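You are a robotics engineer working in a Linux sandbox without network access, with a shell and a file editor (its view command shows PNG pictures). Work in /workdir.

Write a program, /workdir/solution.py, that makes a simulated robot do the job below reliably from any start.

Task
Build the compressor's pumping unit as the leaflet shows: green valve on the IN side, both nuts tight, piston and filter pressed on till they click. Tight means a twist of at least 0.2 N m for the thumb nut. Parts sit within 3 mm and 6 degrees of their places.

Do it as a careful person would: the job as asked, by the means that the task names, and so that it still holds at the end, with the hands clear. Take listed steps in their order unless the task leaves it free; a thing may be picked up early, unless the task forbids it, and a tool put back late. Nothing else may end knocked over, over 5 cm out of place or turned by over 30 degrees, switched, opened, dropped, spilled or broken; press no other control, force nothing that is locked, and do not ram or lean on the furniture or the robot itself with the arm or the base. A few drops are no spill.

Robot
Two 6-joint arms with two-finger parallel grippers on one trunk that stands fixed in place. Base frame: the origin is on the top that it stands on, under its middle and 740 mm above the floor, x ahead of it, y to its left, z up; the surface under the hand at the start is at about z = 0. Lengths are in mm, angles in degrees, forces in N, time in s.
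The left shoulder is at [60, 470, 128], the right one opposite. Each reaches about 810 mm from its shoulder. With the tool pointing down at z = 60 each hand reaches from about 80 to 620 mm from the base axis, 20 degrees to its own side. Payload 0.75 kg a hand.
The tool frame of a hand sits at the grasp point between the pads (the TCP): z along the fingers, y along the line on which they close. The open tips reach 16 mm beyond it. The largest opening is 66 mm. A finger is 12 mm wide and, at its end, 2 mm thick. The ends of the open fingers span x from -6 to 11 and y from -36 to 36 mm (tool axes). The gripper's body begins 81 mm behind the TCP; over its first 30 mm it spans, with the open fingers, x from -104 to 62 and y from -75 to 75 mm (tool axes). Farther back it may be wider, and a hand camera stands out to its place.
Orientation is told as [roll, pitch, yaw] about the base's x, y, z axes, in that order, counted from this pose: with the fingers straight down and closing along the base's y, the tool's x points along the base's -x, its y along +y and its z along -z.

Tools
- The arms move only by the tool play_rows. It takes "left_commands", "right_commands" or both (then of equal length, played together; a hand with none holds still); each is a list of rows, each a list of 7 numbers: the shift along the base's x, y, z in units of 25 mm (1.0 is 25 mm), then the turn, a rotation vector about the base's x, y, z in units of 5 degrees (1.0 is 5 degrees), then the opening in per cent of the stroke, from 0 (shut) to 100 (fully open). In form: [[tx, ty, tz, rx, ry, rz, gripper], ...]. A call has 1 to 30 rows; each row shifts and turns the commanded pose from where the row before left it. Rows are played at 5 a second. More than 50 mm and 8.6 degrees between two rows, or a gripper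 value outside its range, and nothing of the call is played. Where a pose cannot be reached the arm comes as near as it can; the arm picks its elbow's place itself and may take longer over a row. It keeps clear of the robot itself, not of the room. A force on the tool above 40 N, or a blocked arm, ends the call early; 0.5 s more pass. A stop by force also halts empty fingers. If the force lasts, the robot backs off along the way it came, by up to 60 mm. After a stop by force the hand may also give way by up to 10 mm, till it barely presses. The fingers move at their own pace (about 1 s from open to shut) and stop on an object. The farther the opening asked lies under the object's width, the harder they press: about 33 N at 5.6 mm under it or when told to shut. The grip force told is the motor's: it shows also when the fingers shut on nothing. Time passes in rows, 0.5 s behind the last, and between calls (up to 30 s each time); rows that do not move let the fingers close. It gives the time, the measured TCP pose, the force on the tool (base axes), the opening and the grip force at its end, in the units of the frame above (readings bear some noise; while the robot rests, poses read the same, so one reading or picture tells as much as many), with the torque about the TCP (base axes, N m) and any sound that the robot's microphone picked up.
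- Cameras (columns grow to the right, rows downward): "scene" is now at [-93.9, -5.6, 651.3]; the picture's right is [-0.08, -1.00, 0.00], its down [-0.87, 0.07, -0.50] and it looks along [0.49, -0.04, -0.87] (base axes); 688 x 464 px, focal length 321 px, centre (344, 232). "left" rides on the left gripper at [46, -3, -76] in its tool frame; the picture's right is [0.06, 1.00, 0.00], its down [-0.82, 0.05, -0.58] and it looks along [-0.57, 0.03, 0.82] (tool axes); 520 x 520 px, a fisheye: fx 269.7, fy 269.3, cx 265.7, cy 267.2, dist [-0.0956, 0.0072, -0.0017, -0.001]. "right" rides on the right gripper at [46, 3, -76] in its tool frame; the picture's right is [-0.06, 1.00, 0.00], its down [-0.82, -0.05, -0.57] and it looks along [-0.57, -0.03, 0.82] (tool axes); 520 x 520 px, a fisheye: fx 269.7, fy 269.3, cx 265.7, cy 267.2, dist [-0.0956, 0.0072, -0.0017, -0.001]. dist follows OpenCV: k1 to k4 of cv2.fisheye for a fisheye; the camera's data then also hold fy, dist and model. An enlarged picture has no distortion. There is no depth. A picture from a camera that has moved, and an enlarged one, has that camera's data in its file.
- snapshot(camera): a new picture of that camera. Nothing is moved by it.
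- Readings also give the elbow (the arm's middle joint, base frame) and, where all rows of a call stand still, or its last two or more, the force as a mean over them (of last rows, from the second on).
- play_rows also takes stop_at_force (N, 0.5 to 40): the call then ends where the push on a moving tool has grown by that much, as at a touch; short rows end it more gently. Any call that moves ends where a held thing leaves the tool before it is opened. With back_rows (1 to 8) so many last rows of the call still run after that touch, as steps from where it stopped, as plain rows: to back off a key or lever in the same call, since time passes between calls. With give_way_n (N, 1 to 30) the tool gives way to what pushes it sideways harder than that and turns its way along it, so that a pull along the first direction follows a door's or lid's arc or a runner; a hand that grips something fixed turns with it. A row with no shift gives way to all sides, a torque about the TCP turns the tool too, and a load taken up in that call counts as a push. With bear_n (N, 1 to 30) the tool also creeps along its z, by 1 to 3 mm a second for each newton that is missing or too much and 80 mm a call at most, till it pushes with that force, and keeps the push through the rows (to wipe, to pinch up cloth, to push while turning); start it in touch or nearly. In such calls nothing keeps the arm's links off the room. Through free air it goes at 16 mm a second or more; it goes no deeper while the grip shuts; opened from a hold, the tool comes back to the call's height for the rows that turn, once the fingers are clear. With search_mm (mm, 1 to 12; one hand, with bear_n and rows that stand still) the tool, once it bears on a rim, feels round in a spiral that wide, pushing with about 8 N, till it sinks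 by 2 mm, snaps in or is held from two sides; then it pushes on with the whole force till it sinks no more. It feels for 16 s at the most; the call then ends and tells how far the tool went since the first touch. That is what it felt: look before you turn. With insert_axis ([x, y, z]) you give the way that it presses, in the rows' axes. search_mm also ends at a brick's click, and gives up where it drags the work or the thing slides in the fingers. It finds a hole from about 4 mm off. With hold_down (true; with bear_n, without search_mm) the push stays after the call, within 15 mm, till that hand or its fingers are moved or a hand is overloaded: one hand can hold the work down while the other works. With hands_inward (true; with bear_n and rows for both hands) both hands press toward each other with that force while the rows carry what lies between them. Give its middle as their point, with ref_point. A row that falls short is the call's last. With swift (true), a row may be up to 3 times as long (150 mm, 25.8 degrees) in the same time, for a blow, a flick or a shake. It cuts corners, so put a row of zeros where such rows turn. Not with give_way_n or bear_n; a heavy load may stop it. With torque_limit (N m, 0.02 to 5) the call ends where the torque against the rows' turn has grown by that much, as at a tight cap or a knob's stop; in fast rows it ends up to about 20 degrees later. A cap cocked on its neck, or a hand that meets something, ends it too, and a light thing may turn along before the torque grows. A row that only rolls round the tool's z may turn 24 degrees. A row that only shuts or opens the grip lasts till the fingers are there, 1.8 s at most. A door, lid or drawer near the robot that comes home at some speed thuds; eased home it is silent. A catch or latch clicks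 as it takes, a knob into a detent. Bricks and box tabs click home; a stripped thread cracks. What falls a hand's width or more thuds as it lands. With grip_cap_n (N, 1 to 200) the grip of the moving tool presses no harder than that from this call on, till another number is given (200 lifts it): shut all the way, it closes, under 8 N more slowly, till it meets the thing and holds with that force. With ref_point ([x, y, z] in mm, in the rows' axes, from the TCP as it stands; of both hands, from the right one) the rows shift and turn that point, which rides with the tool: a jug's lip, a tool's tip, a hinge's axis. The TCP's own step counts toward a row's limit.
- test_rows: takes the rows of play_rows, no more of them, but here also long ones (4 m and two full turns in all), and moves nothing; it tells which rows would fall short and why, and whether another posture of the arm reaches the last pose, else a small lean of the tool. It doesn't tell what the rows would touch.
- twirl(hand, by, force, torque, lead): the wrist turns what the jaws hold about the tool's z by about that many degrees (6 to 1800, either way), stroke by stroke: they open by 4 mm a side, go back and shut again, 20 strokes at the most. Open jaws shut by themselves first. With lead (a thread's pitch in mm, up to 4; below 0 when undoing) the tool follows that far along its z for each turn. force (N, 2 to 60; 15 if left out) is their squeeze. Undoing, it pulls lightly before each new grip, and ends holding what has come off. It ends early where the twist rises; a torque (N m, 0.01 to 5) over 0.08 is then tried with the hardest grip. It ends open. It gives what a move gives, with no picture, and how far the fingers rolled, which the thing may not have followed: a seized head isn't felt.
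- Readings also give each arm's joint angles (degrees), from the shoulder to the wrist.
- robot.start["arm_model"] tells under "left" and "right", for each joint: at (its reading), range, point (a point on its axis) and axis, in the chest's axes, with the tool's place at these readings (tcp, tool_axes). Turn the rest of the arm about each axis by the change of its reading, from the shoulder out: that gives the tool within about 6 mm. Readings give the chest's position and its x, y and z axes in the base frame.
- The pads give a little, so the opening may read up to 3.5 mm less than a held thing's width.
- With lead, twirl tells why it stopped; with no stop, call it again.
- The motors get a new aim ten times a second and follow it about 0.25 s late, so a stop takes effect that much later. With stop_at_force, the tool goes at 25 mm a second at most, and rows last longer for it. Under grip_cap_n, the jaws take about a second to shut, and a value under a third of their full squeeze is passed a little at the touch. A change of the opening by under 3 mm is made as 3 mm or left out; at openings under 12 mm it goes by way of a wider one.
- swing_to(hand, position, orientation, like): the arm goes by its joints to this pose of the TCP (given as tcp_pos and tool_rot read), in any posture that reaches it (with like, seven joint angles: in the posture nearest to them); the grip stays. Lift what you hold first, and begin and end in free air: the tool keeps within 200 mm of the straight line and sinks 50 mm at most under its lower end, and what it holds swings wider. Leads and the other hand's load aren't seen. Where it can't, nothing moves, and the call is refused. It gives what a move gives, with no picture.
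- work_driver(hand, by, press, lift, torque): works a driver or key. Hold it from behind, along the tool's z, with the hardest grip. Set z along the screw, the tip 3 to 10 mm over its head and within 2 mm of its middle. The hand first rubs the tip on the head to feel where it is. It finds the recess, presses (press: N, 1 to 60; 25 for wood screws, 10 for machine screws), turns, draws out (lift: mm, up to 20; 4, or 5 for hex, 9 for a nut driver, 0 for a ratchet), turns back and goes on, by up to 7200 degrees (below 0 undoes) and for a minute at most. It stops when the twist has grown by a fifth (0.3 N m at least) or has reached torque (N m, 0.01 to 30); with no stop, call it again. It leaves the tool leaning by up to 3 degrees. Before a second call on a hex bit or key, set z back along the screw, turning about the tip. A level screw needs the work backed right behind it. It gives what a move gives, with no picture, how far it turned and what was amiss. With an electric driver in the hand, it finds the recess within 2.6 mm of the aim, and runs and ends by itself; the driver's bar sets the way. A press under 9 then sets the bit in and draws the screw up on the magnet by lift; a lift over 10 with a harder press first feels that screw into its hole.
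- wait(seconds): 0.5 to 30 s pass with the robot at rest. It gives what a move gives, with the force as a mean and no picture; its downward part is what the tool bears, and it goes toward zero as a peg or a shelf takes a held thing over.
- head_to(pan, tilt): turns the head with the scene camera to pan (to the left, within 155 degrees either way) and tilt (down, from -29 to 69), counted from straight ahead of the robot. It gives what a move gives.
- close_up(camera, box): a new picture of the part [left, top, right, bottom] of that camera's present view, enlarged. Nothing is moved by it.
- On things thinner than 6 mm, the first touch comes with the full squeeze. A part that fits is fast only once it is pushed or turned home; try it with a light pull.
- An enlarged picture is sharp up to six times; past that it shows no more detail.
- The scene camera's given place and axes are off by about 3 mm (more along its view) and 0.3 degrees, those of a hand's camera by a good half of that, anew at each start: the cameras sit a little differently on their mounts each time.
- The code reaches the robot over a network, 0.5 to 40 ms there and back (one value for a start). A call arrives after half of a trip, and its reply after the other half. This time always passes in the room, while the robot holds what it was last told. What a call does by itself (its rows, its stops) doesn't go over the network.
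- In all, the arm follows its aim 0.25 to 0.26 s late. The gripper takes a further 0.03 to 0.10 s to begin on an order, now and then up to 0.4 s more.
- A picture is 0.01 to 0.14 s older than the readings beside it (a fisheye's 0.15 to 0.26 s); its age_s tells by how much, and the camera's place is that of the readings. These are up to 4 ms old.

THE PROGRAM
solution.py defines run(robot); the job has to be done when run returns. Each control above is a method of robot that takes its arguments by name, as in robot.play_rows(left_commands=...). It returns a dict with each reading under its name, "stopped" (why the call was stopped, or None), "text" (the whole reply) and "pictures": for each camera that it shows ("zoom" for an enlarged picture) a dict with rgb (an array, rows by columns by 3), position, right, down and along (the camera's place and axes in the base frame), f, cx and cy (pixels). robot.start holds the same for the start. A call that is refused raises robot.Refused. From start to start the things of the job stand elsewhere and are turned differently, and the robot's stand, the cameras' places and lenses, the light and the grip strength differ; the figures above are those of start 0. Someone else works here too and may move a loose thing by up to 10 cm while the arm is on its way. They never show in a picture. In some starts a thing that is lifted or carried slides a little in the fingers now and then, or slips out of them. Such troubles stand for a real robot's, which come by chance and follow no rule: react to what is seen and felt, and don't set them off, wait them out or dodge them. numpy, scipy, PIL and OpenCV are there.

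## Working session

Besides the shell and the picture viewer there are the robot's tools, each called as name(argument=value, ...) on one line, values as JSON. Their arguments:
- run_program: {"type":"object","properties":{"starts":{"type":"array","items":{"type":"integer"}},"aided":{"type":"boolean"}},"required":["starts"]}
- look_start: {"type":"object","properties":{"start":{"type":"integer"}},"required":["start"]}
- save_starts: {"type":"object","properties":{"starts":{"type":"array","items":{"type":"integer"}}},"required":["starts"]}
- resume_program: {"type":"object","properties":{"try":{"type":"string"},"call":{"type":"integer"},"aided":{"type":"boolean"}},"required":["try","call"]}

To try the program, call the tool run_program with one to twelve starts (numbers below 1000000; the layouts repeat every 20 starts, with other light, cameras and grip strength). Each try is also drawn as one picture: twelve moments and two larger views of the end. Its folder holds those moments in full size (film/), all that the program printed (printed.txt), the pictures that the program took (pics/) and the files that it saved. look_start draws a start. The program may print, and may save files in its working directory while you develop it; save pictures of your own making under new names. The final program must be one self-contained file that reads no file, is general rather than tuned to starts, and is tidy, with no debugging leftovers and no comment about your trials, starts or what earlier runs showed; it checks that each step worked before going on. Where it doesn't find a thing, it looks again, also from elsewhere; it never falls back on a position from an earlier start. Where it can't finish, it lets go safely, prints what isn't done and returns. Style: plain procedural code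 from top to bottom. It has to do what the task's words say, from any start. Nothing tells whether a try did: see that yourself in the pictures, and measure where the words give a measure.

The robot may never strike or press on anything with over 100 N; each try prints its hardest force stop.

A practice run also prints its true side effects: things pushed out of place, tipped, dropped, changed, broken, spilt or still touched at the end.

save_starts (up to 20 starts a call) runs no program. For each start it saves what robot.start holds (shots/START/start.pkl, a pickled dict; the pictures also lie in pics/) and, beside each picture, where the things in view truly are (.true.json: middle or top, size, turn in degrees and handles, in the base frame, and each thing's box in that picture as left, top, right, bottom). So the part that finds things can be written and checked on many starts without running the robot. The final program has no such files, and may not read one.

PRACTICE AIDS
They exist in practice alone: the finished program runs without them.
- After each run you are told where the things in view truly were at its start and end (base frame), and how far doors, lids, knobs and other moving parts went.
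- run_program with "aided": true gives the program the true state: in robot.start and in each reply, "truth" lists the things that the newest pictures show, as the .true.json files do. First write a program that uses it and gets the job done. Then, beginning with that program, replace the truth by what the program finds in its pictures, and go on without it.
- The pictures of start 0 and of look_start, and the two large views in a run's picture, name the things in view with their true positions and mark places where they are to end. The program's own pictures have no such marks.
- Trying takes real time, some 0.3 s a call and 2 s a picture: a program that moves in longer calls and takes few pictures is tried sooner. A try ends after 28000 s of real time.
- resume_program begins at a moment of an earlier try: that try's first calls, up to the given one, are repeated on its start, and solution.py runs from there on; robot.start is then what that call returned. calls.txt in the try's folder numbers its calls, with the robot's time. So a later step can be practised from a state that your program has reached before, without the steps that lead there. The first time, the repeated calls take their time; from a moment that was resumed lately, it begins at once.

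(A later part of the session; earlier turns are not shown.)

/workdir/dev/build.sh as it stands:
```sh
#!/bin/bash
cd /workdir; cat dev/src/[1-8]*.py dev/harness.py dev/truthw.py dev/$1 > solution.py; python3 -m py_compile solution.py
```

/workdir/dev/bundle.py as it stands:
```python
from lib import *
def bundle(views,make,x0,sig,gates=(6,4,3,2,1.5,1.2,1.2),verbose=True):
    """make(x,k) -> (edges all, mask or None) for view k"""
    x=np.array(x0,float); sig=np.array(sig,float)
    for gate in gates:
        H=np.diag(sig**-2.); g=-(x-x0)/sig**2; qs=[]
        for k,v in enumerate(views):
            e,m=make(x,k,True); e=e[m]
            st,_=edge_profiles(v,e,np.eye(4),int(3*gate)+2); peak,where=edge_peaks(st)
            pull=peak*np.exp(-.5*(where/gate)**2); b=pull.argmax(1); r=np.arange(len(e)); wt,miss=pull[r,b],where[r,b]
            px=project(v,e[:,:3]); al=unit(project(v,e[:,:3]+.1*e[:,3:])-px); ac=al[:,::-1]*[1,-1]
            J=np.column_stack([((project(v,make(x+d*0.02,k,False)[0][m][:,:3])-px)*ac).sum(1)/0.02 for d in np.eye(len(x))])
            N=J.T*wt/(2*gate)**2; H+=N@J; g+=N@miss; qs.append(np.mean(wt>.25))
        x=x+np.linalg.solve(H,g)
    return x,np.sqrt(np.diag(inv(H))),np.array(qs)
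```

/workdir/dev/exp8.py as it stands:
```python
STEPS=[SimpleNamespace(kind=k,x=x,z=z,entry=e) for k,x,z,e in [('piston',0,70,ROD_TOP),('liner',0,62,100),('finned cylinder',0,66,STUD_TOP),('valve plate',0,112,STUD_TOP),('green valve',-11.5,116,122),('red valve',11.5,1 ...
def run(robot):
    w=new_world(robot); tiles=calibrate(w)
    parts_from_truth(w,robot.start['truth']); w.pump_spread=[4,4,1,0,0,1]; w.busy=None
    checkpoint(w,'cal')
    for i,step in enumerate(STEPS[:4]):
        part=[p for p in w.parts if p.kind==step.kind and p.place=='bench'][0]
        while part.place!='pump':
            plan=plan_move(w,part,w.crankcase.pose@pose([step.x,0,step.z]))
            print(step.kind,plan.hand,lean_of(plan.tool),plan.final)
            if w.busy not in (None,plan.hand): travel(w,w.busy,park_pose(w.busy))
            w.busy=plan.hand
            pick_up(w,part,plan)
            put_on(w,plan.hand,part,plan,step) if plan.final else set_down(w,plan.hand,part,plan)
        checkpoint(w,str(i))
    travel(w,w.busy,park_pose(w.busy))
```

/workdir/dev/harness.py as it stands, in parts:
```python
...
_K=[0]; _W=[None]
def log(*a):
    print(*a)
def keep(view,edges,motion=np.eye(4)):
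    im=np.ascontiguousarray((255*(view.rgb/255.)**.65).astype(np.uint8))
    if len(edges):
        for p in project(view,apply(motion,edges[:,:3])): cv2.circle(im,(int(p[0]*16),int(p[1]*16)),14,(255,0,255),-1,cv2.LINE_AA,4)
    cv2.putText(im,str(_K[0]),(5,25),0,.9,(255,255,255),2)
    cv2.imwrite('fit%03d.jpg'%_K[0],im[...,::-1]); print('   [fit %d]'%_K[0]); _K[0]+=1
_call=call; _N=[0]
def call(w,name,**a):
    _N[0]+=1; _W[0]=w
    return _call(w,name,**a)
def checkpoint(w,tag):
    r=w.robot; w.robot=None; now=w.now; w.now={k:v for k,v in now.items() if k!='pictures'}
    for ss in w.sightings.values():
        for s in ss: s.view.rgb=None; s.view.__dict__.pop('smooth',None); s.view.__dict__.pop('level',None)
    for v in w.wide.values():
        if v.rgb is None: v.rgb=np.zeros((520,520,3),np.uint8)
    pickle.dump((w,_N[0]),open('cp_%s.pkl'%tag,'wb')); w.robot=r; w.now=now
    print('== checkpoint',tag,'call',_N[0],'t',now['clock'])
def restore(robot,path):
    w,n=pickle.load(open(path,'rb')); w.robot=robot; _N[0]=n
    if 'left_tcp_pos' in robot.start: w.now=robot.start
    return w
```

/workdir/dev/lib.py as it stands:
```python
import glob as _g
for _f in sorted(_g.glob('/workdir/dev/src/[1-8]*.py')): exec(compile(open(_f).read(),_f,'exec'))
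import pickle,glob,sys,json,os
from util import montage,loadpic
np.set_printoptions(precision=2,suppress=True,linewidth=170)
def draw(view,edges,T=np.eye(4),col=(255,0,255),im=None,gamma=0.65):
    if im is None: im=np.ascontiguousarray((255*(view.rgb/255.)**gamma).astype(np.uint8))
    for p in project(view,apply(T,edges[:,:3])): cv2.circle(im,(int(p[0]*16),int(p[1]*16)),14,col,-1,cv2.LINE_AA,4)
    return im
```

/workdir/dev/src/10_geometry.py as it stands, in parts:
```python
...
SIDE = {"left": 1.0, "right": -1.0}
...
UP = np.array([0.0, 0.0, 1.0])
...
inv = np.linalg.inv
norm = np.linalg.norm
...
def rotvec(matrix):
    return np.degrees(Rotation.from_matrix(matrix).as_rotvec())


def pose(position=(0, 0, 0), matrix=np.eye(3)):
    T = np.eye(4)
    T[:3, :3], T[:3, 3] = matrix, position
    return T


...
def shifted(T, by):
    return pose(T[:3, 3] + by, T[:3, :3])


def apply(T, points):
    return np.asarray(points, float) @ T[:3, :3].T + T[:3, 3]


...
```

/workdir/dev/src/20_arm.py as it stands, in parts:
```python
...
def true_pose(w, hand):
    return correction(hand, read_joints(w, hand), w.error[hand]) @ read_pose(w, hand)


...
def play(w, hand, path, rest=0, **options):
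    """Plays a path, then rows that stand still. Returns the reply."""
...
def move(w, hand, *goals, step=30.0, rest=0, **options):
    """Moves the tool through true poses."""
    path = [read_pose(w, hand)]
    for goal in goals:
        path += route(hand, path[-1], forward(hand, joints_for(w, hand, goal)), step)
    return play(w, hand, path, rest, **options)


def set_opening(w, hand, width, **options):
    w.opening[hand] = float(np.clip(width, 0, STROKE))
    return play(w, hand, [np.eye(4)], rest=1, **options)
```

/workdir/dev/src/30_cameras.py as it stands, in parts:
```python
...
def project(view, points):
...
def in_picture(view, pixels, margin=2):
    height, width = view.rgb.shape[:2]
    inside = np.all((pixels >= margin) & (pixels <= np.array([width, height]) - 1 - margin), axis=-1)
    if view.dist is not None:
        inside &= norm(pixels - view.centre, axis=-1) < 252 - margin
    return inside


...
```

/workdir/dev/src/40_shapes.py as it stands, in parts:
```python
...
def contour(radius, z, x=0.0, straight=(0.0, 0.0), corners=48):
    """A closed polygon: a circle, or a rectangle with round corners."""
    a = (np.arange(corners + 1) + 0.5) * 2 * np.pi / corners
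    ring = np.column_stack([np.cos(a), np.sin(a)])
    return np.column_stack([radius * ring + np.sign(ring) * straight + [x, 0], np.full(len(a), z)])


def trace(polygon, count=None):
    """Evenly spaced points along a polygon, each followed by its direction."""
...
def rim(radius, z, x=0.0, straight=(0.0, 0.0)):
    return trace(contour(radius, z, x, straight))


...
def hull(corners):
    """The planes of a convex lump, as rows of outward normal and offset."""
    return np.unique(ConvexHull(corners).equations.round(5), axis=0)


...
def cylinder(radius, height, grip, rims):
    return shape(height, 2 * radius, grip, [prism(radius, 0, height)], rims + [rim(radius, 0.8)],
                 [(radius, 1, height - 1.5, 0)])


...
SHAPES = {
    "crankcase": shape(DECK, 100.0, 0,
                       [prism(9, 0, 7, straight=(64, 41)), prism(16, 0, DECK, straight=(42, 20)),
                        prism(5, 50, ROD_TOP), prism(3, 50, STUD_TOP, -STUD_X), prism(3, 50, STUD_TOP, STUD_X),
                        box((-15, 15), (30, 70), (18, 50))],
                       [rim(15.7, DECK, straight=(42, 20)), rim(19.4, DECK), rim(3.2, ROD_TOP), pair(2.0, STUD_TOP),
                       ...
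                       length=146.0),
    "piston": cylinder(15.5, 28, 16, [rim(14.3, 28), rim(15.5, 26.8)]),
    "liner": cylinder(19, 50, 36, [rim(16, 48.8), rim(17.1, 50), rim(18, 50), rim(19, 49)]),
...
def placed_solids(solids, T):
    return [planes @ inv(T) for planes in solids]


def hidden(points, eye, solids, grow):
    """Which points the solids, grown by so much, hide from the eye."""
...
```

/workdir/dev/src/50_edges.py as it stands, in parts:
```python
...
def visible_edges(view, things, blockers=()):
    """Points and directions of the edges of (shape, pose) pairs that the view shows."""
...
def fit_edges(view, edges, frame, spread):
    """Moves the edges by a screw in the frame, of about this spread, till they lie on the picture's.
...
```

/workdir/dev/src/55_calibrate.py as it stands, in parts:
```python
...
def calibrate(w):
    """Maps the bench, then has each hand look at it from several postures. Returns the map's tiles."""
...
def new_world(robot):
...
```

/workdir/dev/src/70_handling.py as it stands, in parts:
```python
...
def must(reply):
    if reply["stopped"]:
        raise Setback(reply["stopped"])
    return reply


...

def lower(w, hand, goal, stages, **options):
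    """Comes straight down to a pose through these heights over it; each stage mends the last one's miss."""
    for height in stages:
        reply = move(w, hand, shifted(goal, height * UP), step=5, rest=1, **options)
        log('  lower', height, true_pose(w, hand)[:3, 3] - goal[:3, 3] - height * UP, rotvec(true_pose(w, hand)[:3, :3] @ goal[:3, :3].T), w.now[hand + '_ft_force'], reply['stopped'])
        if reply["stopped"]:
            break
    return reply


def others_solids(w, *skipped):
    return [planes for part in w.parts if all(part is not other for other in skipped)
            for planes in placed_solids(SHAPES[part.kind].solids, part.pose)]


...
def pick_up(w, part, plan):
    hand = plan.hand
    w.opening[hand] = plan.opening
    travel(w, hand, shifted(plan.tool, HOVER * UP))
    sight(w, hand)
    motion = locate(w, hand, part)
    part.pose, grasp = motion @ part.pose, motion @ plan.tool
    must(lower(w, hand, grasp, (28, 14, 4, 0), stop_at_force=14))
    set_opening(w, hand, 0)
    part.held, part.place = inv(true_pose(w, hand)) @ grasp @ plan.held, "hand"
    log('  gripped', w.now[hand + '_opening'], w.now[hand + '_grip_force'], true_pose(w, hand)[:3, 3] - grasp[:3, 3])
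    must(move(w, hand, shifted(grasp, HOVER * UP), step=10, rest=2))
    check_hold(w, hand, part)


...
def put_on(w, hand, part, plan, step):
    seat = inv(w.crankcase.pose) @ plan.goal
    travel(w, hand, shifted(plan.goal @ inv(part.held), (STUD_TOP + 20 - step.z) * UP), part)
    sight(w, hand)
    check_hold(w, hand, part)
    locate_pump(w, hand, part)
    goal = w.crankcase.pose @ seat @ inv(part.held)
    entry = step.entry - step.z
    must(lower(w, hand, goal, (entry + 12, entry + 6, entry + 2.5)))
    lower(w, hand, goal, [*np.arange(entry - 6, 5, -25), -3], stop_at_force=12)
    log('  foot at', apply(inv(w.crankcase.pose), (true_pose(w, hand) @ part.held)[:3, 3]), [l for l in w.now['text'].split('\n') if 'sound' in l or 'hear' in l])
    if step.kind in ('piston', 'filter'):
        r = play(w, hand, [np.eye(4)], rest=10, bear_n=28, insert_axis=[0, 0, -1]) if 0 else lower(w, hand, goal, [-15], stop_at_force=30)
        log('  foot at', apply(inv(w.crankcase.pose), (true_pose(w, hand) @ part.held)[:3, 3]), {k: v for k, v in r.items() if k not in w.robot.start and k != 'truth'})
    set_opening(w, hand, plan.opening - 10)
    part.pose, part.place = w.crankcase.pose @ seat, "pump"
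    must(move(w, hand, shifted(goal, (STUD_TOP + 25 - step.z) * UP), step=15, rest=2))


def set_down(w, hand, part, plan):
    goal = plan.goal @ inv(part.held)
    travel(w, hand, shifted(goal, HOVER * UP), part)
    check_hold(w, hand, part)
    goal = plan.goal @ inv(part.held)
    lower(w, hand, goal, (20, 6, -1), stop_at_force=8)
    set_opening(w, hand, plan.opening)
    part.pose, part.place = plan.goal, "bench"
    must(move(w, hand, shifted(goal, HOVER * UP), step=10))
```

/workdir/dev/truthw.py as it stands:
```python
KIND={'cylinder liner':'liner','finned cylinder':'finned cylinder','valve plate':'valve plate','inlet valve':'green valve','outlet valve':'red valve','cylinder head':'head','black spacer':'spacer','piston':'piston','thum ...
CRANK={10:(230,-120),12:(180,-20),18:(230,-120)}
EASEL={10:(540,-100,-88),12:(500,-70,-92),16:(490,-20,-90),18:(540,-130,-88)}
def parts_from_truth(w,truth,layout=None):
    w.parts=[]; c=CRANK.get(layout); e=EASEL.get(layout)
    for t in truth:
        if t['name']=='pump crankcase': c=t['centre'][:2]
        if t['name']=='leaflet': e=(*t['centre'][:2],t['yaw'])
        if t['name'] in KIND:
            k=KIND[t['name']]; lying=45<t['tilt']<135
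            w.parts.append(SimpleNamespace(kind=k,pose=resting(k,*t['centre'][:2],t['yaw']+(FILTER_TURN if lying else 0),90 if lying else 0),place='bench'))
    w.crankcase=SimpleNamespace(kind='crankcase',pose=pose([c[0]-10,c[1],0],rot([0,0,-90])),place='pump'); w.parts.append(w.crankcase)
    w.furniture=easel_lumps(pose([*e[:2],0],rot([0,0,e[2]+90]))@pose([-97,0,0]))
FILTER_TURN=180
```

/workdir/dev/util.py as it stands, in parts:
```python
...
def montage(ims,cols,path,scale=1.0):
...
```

run_program(starts=[0], aided=true)

```text
start 0: the program ran to its end; ended at 206 s after 146 calls; force stops 0; side effects: none; picture: runs/017_start0/film.png
truly, at the start (base frame, mm): cylinder liner middle [447.0, 167.0, 25.0], turned 58.0 degrees; finned cylinder middle [386.0, 326.0, 23.0], turned 18.0 degrees; valve plate middle [451.0, -27.0, 5.0], turned -94.0 degrees; inlet valve middle [116.0, -75.0, 10.0], turned 42.0 degrees; outlet valve middle [219.0, -205.0, 10.0], turned -43.0 degrees; cylinder head middle [205.0, -332.0, 18.0], turned -13.0 degrees; black spacer middle [298.0, -91.0, 4.0], turned -96.0 degrees; black spacer middle [463.0, -229.0, 4.0], turned -155.0 degrees; piston middle [268.0, 235.0, 14.0], turned 77.0 degrees; thumb nut middle [272.0, -201.0, 7.0], turned 159.0 degrees; thumb nut middle [211.0, -28.0, 7.0], turned -103.0 degrees; intake filter middle [203.0, -82.0, 15.0], turned -14.0 degrees; pump crankcase middle [330.0, 30.0, 81.0], turned -90.0 degrees; leaflet middle [626.0, 60.0, 133.0], turned -97.0 degrees
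truly, at the end (base frame, mm): finned cylinder middle [321.0, 29.0, 89.0], turned -90.0 degrees; valve plate middle [320.0, 29.0, 117.0], turned -90.0 degrees; inlet valve middle [116.0, -75.0, 10.0], turned 42.0 degrees; outlet valve middle [219.0, -205.0, 10.0], turned -43.0 degrees; cylinder head middle [205.0, -332.0, 18.0], turned -13.0 degrees; black spacer middle [298.0, -91.0, 4.0], turned -96.0 degrees; black spacer middle [463.0, -229.0, 4.0], turned -155.0 degrees; piston middle [321.0, 29.0, 87.0], turned 47.0 degrees; thumb nut middle [272.0, -201.0, 7.0], turned 159.0 degrees; thumb nut middle [211.0, -28.0, 7.0], turned -103.0 degrees; intake filter middle [203.0, -82.0, 15.0], turned -14.0 degrees; pressure gauge middle [290.0, 673.0, 43.0], turned -90.0 degrees; regulator bonnet middle [405.0, 670.0, 32.0], turned -90.0 degrees; wooden stand middle [290.0, 725.0, 11.0], turned -90.0 degrees; blue coupler middle [290.0, 777.0, 34.0], turned -90.0 degrees; valve plunger middle [380.0, 800.0, 25.0], turned -90.0 degrees
[-0.2  0.   4.2] [-0.6 -0.3  0. ] [2.4, -3.5, 2.4] None
  lower 7 [-0.4 -0.2  3.3] [-0.2 -0.1  0. ] [1.2, -0.3, 1.1] None
  lower -3 [-0.2  0.1  2.8] [-0.1 -0.1 -0.1] [1.0, -2.3, 10.3] None
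  foot at [-0.  -0.  61.8] []
== checkpoint 1 call 86 t 123.7
finned cylinder left 5.0 True
  locate finned cylinder [-0.3 -1.  -0.1] 0.86
   [fit 8]
  lower 28 [-0.6  1.2 -0.8] [ 0.1 -0.1  0.2] [-0.5, -0.2, 2.2] None
  lower 14 [ 0.4 -0.8 -0.1] [-0.  -0.   0.2] [2.2, 0.2, 2.5] None
  lower 4 [ 0.4 -0.9  0.7] [-0.  -0.1 -0.1] [0.4, -0.7, 2.6] None
  lower 0 [-1.  -0.5  0.3] [ 0.  -0.1 -0.3] [1.0, 0.0, 3.1] None
  gripped 51.8 33.2 [-1.3 -0.2 -0.5]
  hold [-0.1 -0.2 -0.1] [ 0.  -0.3  0.1] 0.88 51.8
   [fit 9]
  hold [-0.  -0.2 -0. ] [ 0.2 -0.1 -0.2] 0.91 51.8
   [fit 10]
  pump [0. 0. 0.] [0. 0. 0.] 0.0 19
   [fit 11]
  lower 108.0 [ 0.6 -1.1  0.9] [ 0.1 -0.  -0.1] [8.9, -12.9, -2.4] None
  lower 102.0 [-0.2  0.  -0.2] [ 0.1  0.1 -0.2] [11.2, -15.5, -1.8] None
  lower 98.5 [-0.4  0.5 -0.1] [-0.1 -0.2 -0.2] [9.9, -15.7, -0.3] None
  lower 90.0 [-0.3 -0.1 -0.5] [-0.1 -0.2 -0.2] [9.6, -14.9, -1.8] None
  lower 65.0 [-1.2  1.   1.6] [-0.2 -0.1  0.1] [10.4, -15.7, -2.3] None
  lower 40.0 [-0.9  1.3  5.2] [-0.5 -0.2  0.1] [8.0, -11.9, -2.6] None
  lower 15.0 [-0.7  1.1 10.3] [-0.9 -0.4  0. ] [3.3, -3.9, -2.2] None
  lower -3 [-0.5  1.   4.1] [-0.5 -0.4 -0.1] [0.7, -1.2, -1.9] None
  foot at [-0.6 -0.2 67.1] []
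== checkpoint 2 call 114 t 161.4
valve plate right 14.999999999999998 True
  locate valve plate [ 0.5 -1.5  0.9] 0.96
   [fit 12]
  lower 28 [1.6 0.4 5.2] [ 0.5 -0.5  0.1] [0.8, 1.5, 2.9] None
  lower 14 [-0.7  0.8  0.4] [ 0.  -0.2  0. ] [1.2, 1.4, 2.7] None
  lower 4 [-1.   0.9 -1. ] [ 0.1 -0.2  0.2] [2.1, 2.3, 2.7] None
  lower 0 [-0.5 -0.5 -1.3] [-0.2  0.2 -0.2] [2.7, 1.2, 2.9] None
  gripped 51.8 33.0 [-0.1 -0.9 -1.4]
  hold [ 1.3  0.4 -0.6] [0.2 0.4 0.1] 0.92 51.8
   [fit 13]
  hold [-0.1 -0.   0.2] [ 0.  -0.1  0. ] 0.94 51.8
   [fit 14]
  pump [-0.6 -0.2 -0. ] [-0. -0. -0.] 1.0 37
   [fit 15]
  lower 62.0 [ 2.2 -1.3  4.2] [-0.1 -0.3 -0.2] [8.6, 13.7, 1.4] None
  lower 56.0 [ 0.9 -0.3 -3.8] [-0.3 -0.1  0.2] [10.1, 16.1, 0.2] None
  lower 52.5 [ 0.4 -0.3  0.1] [-0.2 -0.1  0.1] [7.7, 12.0, -1.3] None
  lower 44.0 [-0.4 -1.1  2.3] [ 0.5  0.3 -0.3] [9.2, 14.1, 0.6] None
  lower 19.0 [-0.2 -0.6  0.7] [ 0.2 -0.   0.1] [8.7, 13.8, -0.6] None
  lower -3 [-0.6 -0.7  3.6] [ 0.2 -0.2 -0.1] [9.7, 12.6, 0.2] None
  foot at [  0.6  -0.6 112.6] []
== checkpoint 3 call 143 t 199.9
```

```bash
cd /workdir/runs/017_start0; head -48 printed.txt | cut -c1-260; python3 -c "
import sys; sys.path.insert(0,'/workdir/dev')
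from util import *
montage(sorted(glob.glob('fit*.jpg')),4,'/tmp/m.png',0.62)"
```

```text
== checkpoint cal call 34 t 55.0
piston left -0.0 True
  locate piston [ 0.3 -1.3  1.1] 0.86
   [fit 0]
  lower 28 [ 2.2 -1.5 -0.4] [-0.  -0.2  0. ] [1.5, -0.7, 3.4] None
  lower 14 [-0.4 -1.3  0.6] [-0.   0.2  0.4] [0.4, -1.9, 3.7] None
  lower 4 [-0.3  1.1 -0.9] [ 0.1 -0.  -0.1] [0.8, -0.6, 3.5] None
  lower 0 [0.2 0.1 0.5] [-0.1  0.1 -0.2] [1.0, -1.2, 2.6] None
  gripped 30.1 32.8 [-0.1 -0.  -0.3]
  hold [ 0.4 -0.7 -0.8] [-0.2 -3.8  0. ] 0.8 30.1
   [fit 1]
  hold [0.  0.1 0. ] [-0.1  0.  -0. ] 0.79 30.1
   [fit 2]
  pump [ 0.1 -1.5  0.3] [ 0.   0.  -0.2] 0.9 268
   [fit 3]
  lower 28.599999999999994 [ -1.3   0.1 -14.7] [1.1 0.4 0.2] [4.5, -7.9, -0.2] None
  lower 22.599999999999994 [-1.2  0.1 -4.9] [ 0.8  0.3 -0.1] [4.4, -7.6, -2.9] None
  lower 19.099999999999994 [-1.3 -1.3  2.4] [-0.1 -0.1 -0.1] [8.1, -13.4, 1.3] None
  lower 10.599999999999994 [-0.3  0.4  2.6] [-0.2 -0.1 -0.2] [7.6, -13.0, 1.9] None
  lower -3 [-0.7  0.8  9.4] [-0.8 -0.4 -0.1] [2.7, -4.2, 5.6] None
  foot at [-0.5 -0.5 76.3] []
  lower -15 [ 0.3 -0.  19.9] [-1.5 -1.   0.2] [-9.6, 14.6, 18.2] None
  foot at [ 0.7  0.8 74.8] {"left joints allow a turn about the tool's z of": [160.0, -190.0]}
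== checkpoint 0 call 60 t 91.2
liner left 5.0 True
  locate liner [-0.2 -0.8  0.3] 0.9
   [fit 4]
  lower 28 [ 0.5  0.2 -1.5] [-0.1  0.1  0.1] [0.6, -0.8, 3.8] None
  lower 14 [0.  1.2 0.1] [0.1 0.1 0.1] [1.3, -0.2, 2.0] None
  lower 4 [-0.5 -0.4 -3. ] [-0. -0.  0.] [2.7, -1.3, 2.2] None
  lower 0 [-0.6 -0.5  0.7] [-0.  -0.  -0.1] [1.5, -0.8, 2.8] None
  gripped 36.9 33.6 [-0.6 -0.4  0.5]
  hold [ 0.2 -1.2  0.4] [ 0.  -0.2 -0. ] 0.93 36.9
   [fit 5]
  hold [-0.1  0.1 -0. ] [-0.  -0.1  0. ] 0.94 36.9
   [fit 6]
  pump [ 0.9 -0.9  0.1] [0.  0.  0.1] 0.93 230
   [fit 7]
  lower 50 [-0.4  1.9  0. ] [0.  0.  0.1] [8.1, -12.4, 2.6] None
  lower 44 [0.2 1.5 2.9] [-0.2 -0.1  0. ] [7.0, -10.1, 1.4] None
  lower 40.5 [0.5 0.5 4.4] [-0.5 -0.3  0.1] [2.0, -2.4, 0.3] None
  lower 32 [-0.2  0.   4.2] [-0.6 -0.3  0. ] [2.4, -3.5, 2.4] None
  lower 7 [-0.4 -0.2  3.3] [-0.2 -0.1  0. ] [1.2, -0.3, 1.1] None
  lower -3 [-0.2  0.1  2.8] [-0.1 -0.1 -0.1] [1.0, -2.3, 10.3] None
  foot at [-0.  -0.  61.8] []
== checkpoint 1 call 86 t 123.7
finned cylinder left 5.0 True
  locate finned cylinder [-0.3 -1.  -0.1] 0.86
```

View /tmp/m.png

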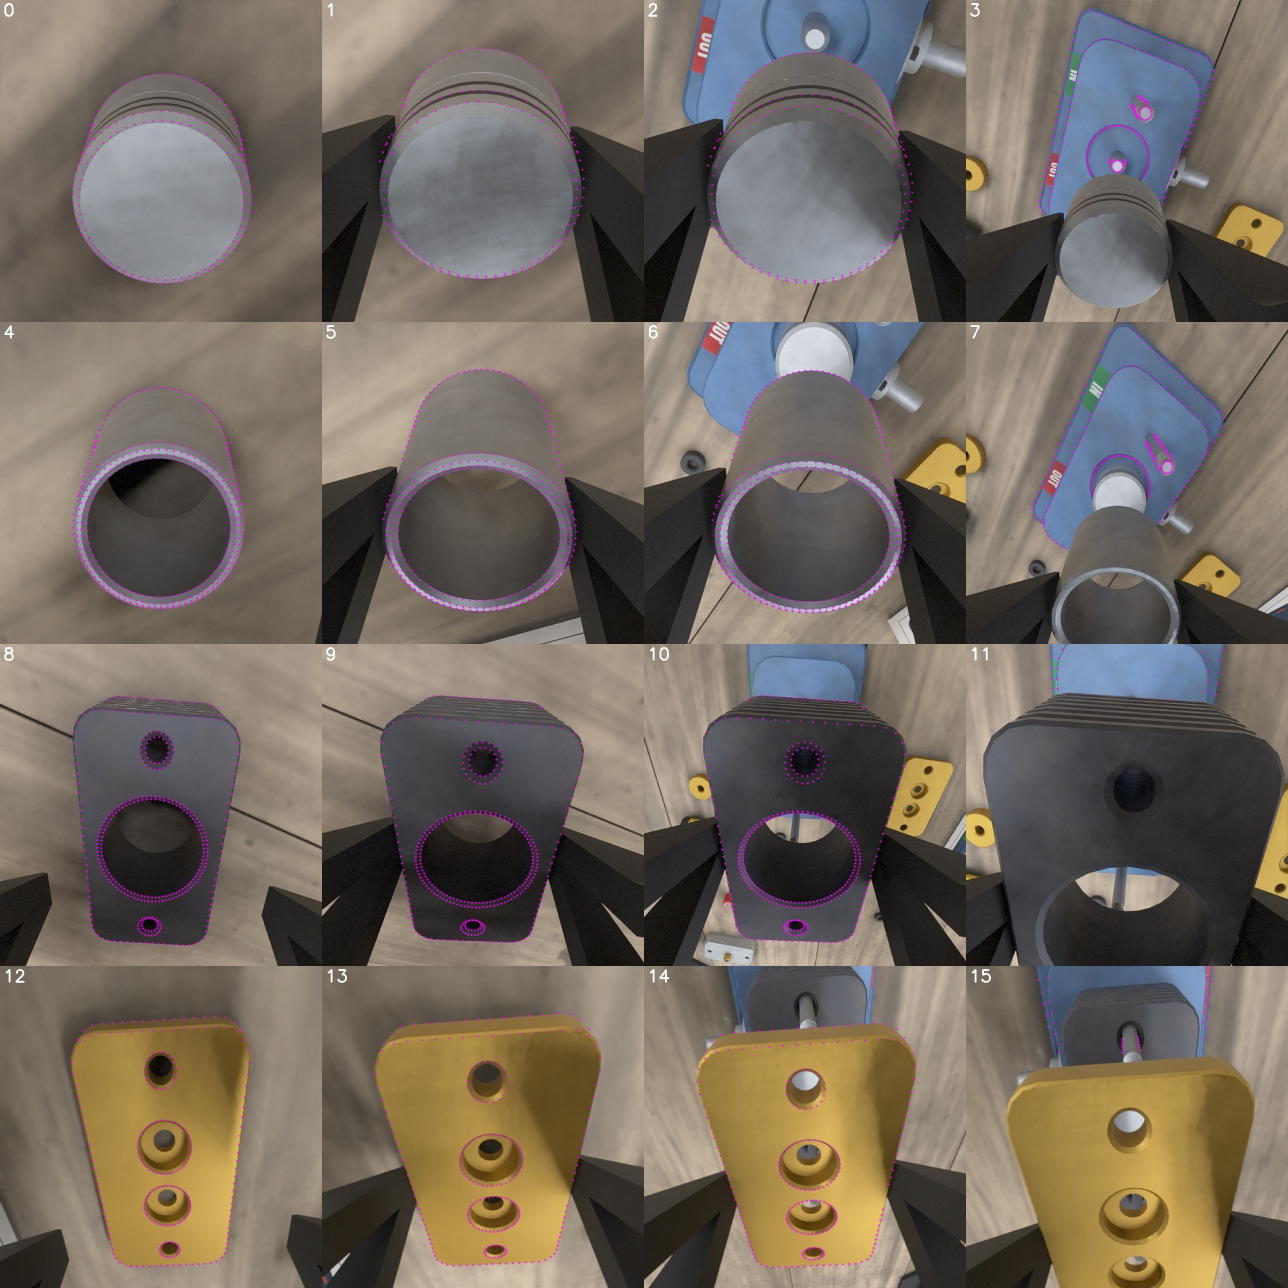

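```bash
cd /workdir/dev; python3 - <<'E'
s=open('t1.py').read()
E
cat > gen.py <<'E'
from bundle import *
V,err,flat=pickle.load(open('../runs/009_start0/log.pkl','rb'))
V2,_,_,_=pickle.load(open('../runs/010_start2/log.pkl','rb'))
def gv(v,sc=1.005):
    n,h,z,wide,found=v
    z.pose=found@inv(wide.given)@z.given; z.pose[:3,3]*=sc
    z.hand=None
    return z
def generic(views,build,names,x0,sig,gates=(8,6,5,4,3,2,1.5,1.2,1.2)):
    nv=len(views); n=len(x0)
    def mk(x,k,vis):
        T,solids,rims,walls=build(*x[:n]); T=shifted(T,np.r_[x[n+2*k:n+2*k+2],0]); solids=[hull(s) for s in solids]
        v=views[k]; lines=list(rims); le=apply(inv(T),v.pose[:3,3])
        for radius,low,high,xx in walls:
            dx,dy=le[:2]-[xx,0]; sp=np.arccos(min(1,radius/np.hypot(dx,dy)))
            for a in np.arctan2(dy,dx)+np.array([-sp,sp]):
                lines.append(trace(np.array([[xx+radius*np.cos(a),radius*np.sin(a),z] for z in(low,high)]),15))
        l=np.vstack(lines); e=np.hstack([apply(T,l[:,:3]),l[:,3:]@T[:3,:3].T])
        if not vis: return e,None
        return e,~hidden(e[:,:3],v.pose[:3,3],placed_solids(solids,T),-.4)&in_picture(v,project(v,e[:,:3]),6)
    x,sd,q=bundle(views,mk,np.r_[x0,np.zeros(2*nv)],np.r_[sig,np.full(2*nv,.3)],gates=gates)
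    print('; '.join('%s %.2f(%.2f)'%t for t in zip(names.split(),x,sd)),q)
    return [draw(v,mk(x,k,True)[0][mk(x,k,True)[1]]) for k,v in enumerate(views)]
C=lambda r,z,x=0,st=(0,0),n=60: trace(contour(r,z,x,st),n)
E
cat > t1.py <<'E'
from gen import *
views=[gv(V2[i],1) for i in (7,8,9,10)]
P=[]
for v in views:
    T=pose([187,314,0]); M,q=fit_edges(v,visible_edges(v,[(SHAPES['piston'],T)]),T,[3,3,.1,0,0,0]); P.append((M@T)[:3,3])
print(np.array(P)); c=np.median(P,0)
def f(X,Y,r,r1,z1,g1,g2,g3,g4):
    return pose([X,Y,0]),[np.vstack([contour(r,0),contour(r,z1),contour(r1,28)])],[C(r1,28),C(r,z1),C(r,.8)]+[C(r,g) for g in (g1,g2,g3,g4)],[(r,1,z1,0)]
ims=generic(views,f,'x y r r1 z1 g1 g2 g3 g4',[*c[:2],15.5,14,26.5,23.5,22,20,18.5],[1,1,.3,.5,.5,1,1,1,1],gates=(5,4,3,2,1.5,1.5))
montage(ims,2,'/tmp/m.png',1)
E
python3 t1.py
```

```text
[[188.74 313.73   0.03]
 [188.79 313.93   0.03]
 [189.07 313.33   0.05]
 [188.63 313.51   0.02]]
x 188.87(0.15); y 313.63(0.15); r 15.67(0.01); r1 14.13(0.02); z1 26.52(0.07); g1 23.26(0.10); g2 21.85(0.10); g3 19.27(0.11); g4 19.26(0.11) [0.89 0.84 0.9  0.95]
```

View /tmp/m.png

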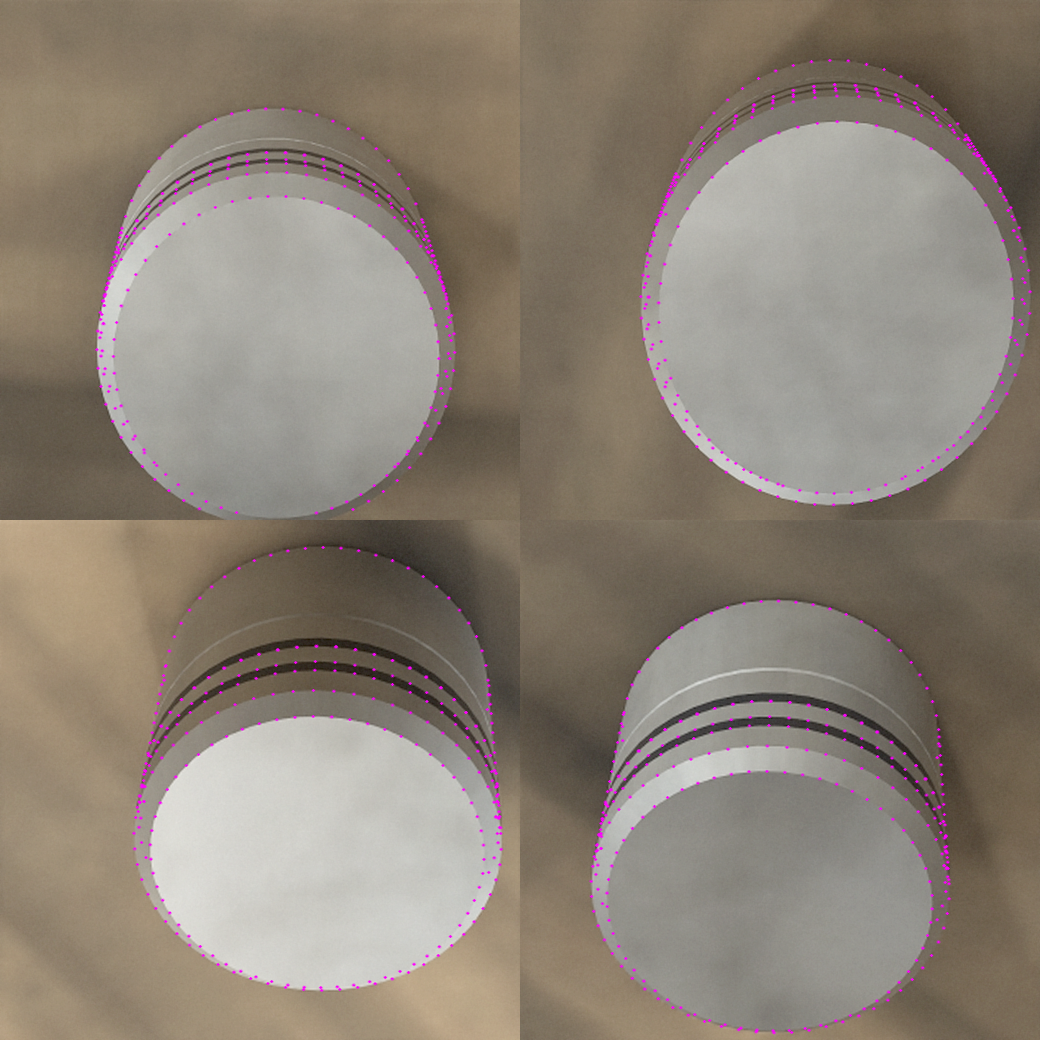

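```bash
cd /workdir/dev; python3 - <<'E'
p='src/40_shapes.py'; s=open(p).read()
s=s.replace('cylinder(15.5, 28, 16, [rim(14.3, 28), rim(15.5, 26.8)])','cylinder(15.65, 28, 16, [rim(14.1, 28)] + [rim(15.65, z) for z in (26.5, 23.3, 21.85, 19.3, 17.85)])')
open(p,'w').write(s)
p='src/70_handling.py'; s=open(p).read()
a=s.index("def lower("); b=s.index("def others_solids")
s=s[:a]+'''def miss_of(w, hand, goal):
    return true_pose(w, hand)[:3, 3] - goal[:3, 3]


def lower(w, hand, goal, within=1.0, **options):
    """Comes straight down to a pose in ever shorter stages, each of which mends the last one's miss."""
    tries, trail = 3, []
    while tries:
        height = max(0.0, 0.45 * miss_of(w, hand, goal)[2] - 1.5)
        reply = move(w, hand, shifted(goal, height * UP), step=6, rest=1, **options)
        miss = miss_of(w, hand, goal)
        trail.append(miss)
        tries -= height == 0
        if reply["stopped"] or len(trail) > 12 or (miss[2] < 0.8 and norm(miss[:2]) < within):
            break
    log('  lower', *trail, rotvec(true_pose(w, hand)[:3, :3] @ goal[:3, :3].T))
    return reply


'''+s[b:]
s=s.replace("must(lower(w, hand, grasp, (28, 14, 4, 0), stop_at_force=14))","must(lower(w, hand, grasp, 1.5, stop_at_force=14))")
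a=s.index("    must(lower(w, hand, goal, (entry + 12"); b=s.index("    set_opening(w, hand, plan.opening - 10)")
s=s[:a]+'''    must(lower(w, hand, shifted(goal, (entry + 3) * UP)))
    def foot(): log('  foot at', apply(inv(w.crankcase.pose), (true_pose(w, hand) @ part.held)[:3, 3]), w.now[hand + '_ft_force'])
    for _ in range(10):
        height = miss_of(w, hand, goal)[2]
        r = move(w, hand, shifted(goal, (height - 25 if height > 30 else -8) * UP), step=4, rest=1, stop_at_force=10)
        foot()
        if r['stopped'] or miss_of(w, hand, goal)[2] < 1 or height - miss_of(w, hand, goal)[2] < 0.5: break
    if step.kind in ('piston', 'filter'):
        for f in (10, 20, 30):
            r = play(w, hand, [np.eye(4)], rest=8, bear_n=f)
            foot()
'''+s[b:]
s=s.replace("lower(w, hand, goal, (20, 6, -1), stop_at_force=8)","lower(w, hand, goal, 3, stop_at_force=8)")
open(p,'w').write(s)
p='harness.py'; s=open(p).read()
s=s.replace('''    return _call(w,name,**a)
''','''    r=_call(w,name,**a)
    extra={k:v for k,v in r.items() if v and k not in _STD and 'joints allow' not in k} if name!='test_rows' else {}
    if extra: print('     >>',_N[0],name,str(extra)[:400])
    return r
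_STD={'text','clock','chest position','chest axes','head pan, tilt','pictures','arm_model','truth'}|{h+k for h in SIDE for k in ('_tcp_pos','_tool_rot','_ft_force','_ft_torque','_opening','_grip_force','_joint angles','_elbow')}
''').replace("; print('   [fit %d]'%_K[0]); _K[0]+=1","; print('[%d]'%_K[0],end=''); _K[0]+=1")
open(p,'w').write(s)
p='src/70_handling.py'; s=open(p).read()
import re
s=re.sub(r"(    )(log\(.*\)); (keep\(view, edges, motion\))",r"\1\3; \2",s)
open(p,'w').write(s)
p='exp8.py'; s=open(p).read()
s=s.replace('''    w=new_world(robot); tiles=calibrate(w)
    parts_from_truth(w,robot.start['truth']); w.pump_spread=[4,4,1,0,0,1]; w.busy=None
    checkpoint(w,'cal')
    for i,step in enumerate(STEPS[:4]):''','''    w=restore(robot,'/workdir/runs/017_start0/cp_cal.pkl')
    for i,step in enumerate(STEPS[:9]):''')
open(p,'w').write(s)
E
./build.sh exp8.py
```

```text
(no output)
```

resume_program(try="017_start0", call=34, aided=true)

```text
start 0: the program crashed; ended at 322 s after 215 calls; force stops 0; side effects: none; picture: runs/018_start0/film.png
truly, at the start (base frame, mm): cylinder liner middle [447.0, 167.0, 25.0], turned 58.0 degrees; finned cylinder middle [386.0, 326.0, 23.0], turned 18.0 degrees; valve plate middle [451.0, -27.0, 5.0], turned -94.0 degrees; inlet valve middle [116.0, -75.0, 10.0], turned 42.0 degrees; outlet valve middle [219.0, -205.0, 10.0], turned -43.0 degrees; cylinder head middle [205.0, -332.0, 18.0], turned -13.0 degrees; black spacer middle [298.0, -91.0, 4.0], turned -96.0 degrees; black spacer middle [463.0, -229.0, 4.0], turned -155.0 degrees; piston middle [268.0, 235.0, 14.0], turned 77.0 degrees; thumb nut middle [272.0, -201.0, 7.0], turned 159.0 degrees; thumb nut middle [211.0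, -28.0, 7.0], turned -103.0 degrees; intake filter middle [203.0, -82.0, 15.0], turned -14.0 degrees; pump crankcase middle [330.0, 30.0, 81.0], turned -90.0 degrees; leaflet middle [626.0, 60.0, 133.0], turned -97.0 degrees
truly, at the end (base frame, mm): finned cylinder middle [320.0, 30.0, 89.0], turned -90.0 degrees; valve plate middle [320.0, 31.0, 117.0], turned -90.0 degrees; inlet valve middle [320.0, 42.0, 126.0], turned -42.0 degrees; outlet valve middle [320.0, 19.0, 126.0], turned -29.0 degrees; cylinder head middle [319.0, 31.0, 140.0], turned 90.0 degrees; black spacer middle [258.0, -141.0, 4.0], turned -91.0 degrees; black spacer middle [463.0, -229.0, 4.0], turned -155.0 degrees; thumb nut middle [272.0, -201.0, 7.0], turned 159.0 degrees; thumb nut middle [211.0, -28.0, 7.0], turned -103.0 degrees; intake filter middle [203.0, -82.0, 15.0], turned -14.0 degrees; pump crankcase middle [330.0, 30.0, 81.0], turned -90.0 degrees; pressure gauge middle [290.0, 673.0, 43.0], turned -90.0 degrees; regulator bonnet middle [405.0, 670.0, 32.0], turned -90.0 degrees; leaflet middle [626.0, 60.0, 133.0], turned -97.0 degrees; wooden stand middle [290.0, 725.0, 11.0], turned -90.0 degrees; blue coupler middle [290.0, 777.0, 34.0], turned -90.0 degrees
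 [-0.92, -1.53, -0.22]}
     >> 213 play_rows {'left_mean force': [-0.17, -0.02, 0.13], 'right_mean force': [-7.35, -12.51, -5.49]}
== checkpoint 5 call 213 t 275.3
head right 14.999999999999998 True
     >> 216 play_rows {'left_mean force': [0.1, 0.24, -0.3], 'right_mean force': [-0.22, 0.69, 2.99]}
[24]  locate head [ 0.2 -2.1  0.1] 0.99
  lower [ 1.2 -0.7 19.9] [ 0.5 -0.2  7.9] [ 0.1 -0.5  2.2] [-0.2  0.1 -0. ] [ 0.1 -0.  -0.2]
     >> 223 play_rows {'left_mean force': [-0.03, -0.09, 0.09], 'right_mean force': [0.09, -0.23, 4.38]}
  gripped 51.8 33.6 [-0.3 -0.1 -0.6]
     >> 224 play_rows {'left_mean force': [-0.01, -0.13, -0.04], 'right_mean force': [0.17, 0.41, -7.59]}
[25]  hold [-0.3  0.3  0.1] [-0.1 -0.2 -0.1] 0.93 51.8
     >> 228 play_rows {'left_mean force': [0.07, 0.41, 0.38], 'right_mean force': [10.48, 16.76, 1.9]}
[26]  hold [ 0.1  0.  -0. ] [ 0.   0.1 -0.2] 0.87 51.8
[27]  pump [-0.1 -0.   0. ] [-0. -0.  0.] 1.0 25
  lower [ 0.7 -0.8  0.5] [ 0.5 -0.8  0.7] [ 0.2 -0.3  0.2]
  foot at [  0.7  -0.2 139.7] [9.2, 14.4, 0.3]
  foot at [  0.2  -0.2 122. ] [7.6, 12.0, 3.9]
     >> 236 play_rows {'left_mean force': [0.01, 0.03, -0.26], 'right_mean force': [6.36, 9.82, 1.81]}
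     >> 237 play_rows {'left_mean force': [0.25, 0.0, 0.13], 'right_mean force': [-7.09, -11.76, -5.61]}
== checkpoint 6 call 237 t 307.4
spacer right 20.0 True
     >> 240 play_rows {'left_mean force': [0.31, 0.1, 0.24], 'right_mean force': [0.5, 1.16, 2.9]}
[28]  locate spacer [-0.4 -2.   0.4] 0.9
  lower [ 0.3  0.3 23.7] [ 1.3 -1.   8.3] [ 0.8 -1.1  3.2] [-0.7  0.  -1.1] [-0.1 -0.   0.1]
     >> 247 play_rows {'left_mean force': [0.1, 0.15, -0.04], 'right_mean force': [0.84, 1.15, 3.07]}
  gripped 0.0 26.3 [-0.7  0.4 -1.2]
     >> 248 play_rows {'left_mean force': [0.3, 0.09, -0.02], 'right_mean force': [-0.06, -0.37, -5.19]}
[29]  hold [0. 0. 0.] [-0.  0. -0.] 0.0 0.0
Traceback (most recent call last):
  File "solution.py", line 1078, in run
    pick_up(w,part,plan)
    ~~~~~~~^^^^^^^^^^^^^
  File "solution.py", line 967, in pick_up
    check_hold(w, hand, part)
    ~~~~~~~~~~^^^^^^^^^^^^^^^
  File "solution.py", line 952, in check_hold
    raise Setback("the %s is not held as it should be" % part.kind)
<run_path>.Setback: the spacer is not held as it should be
```

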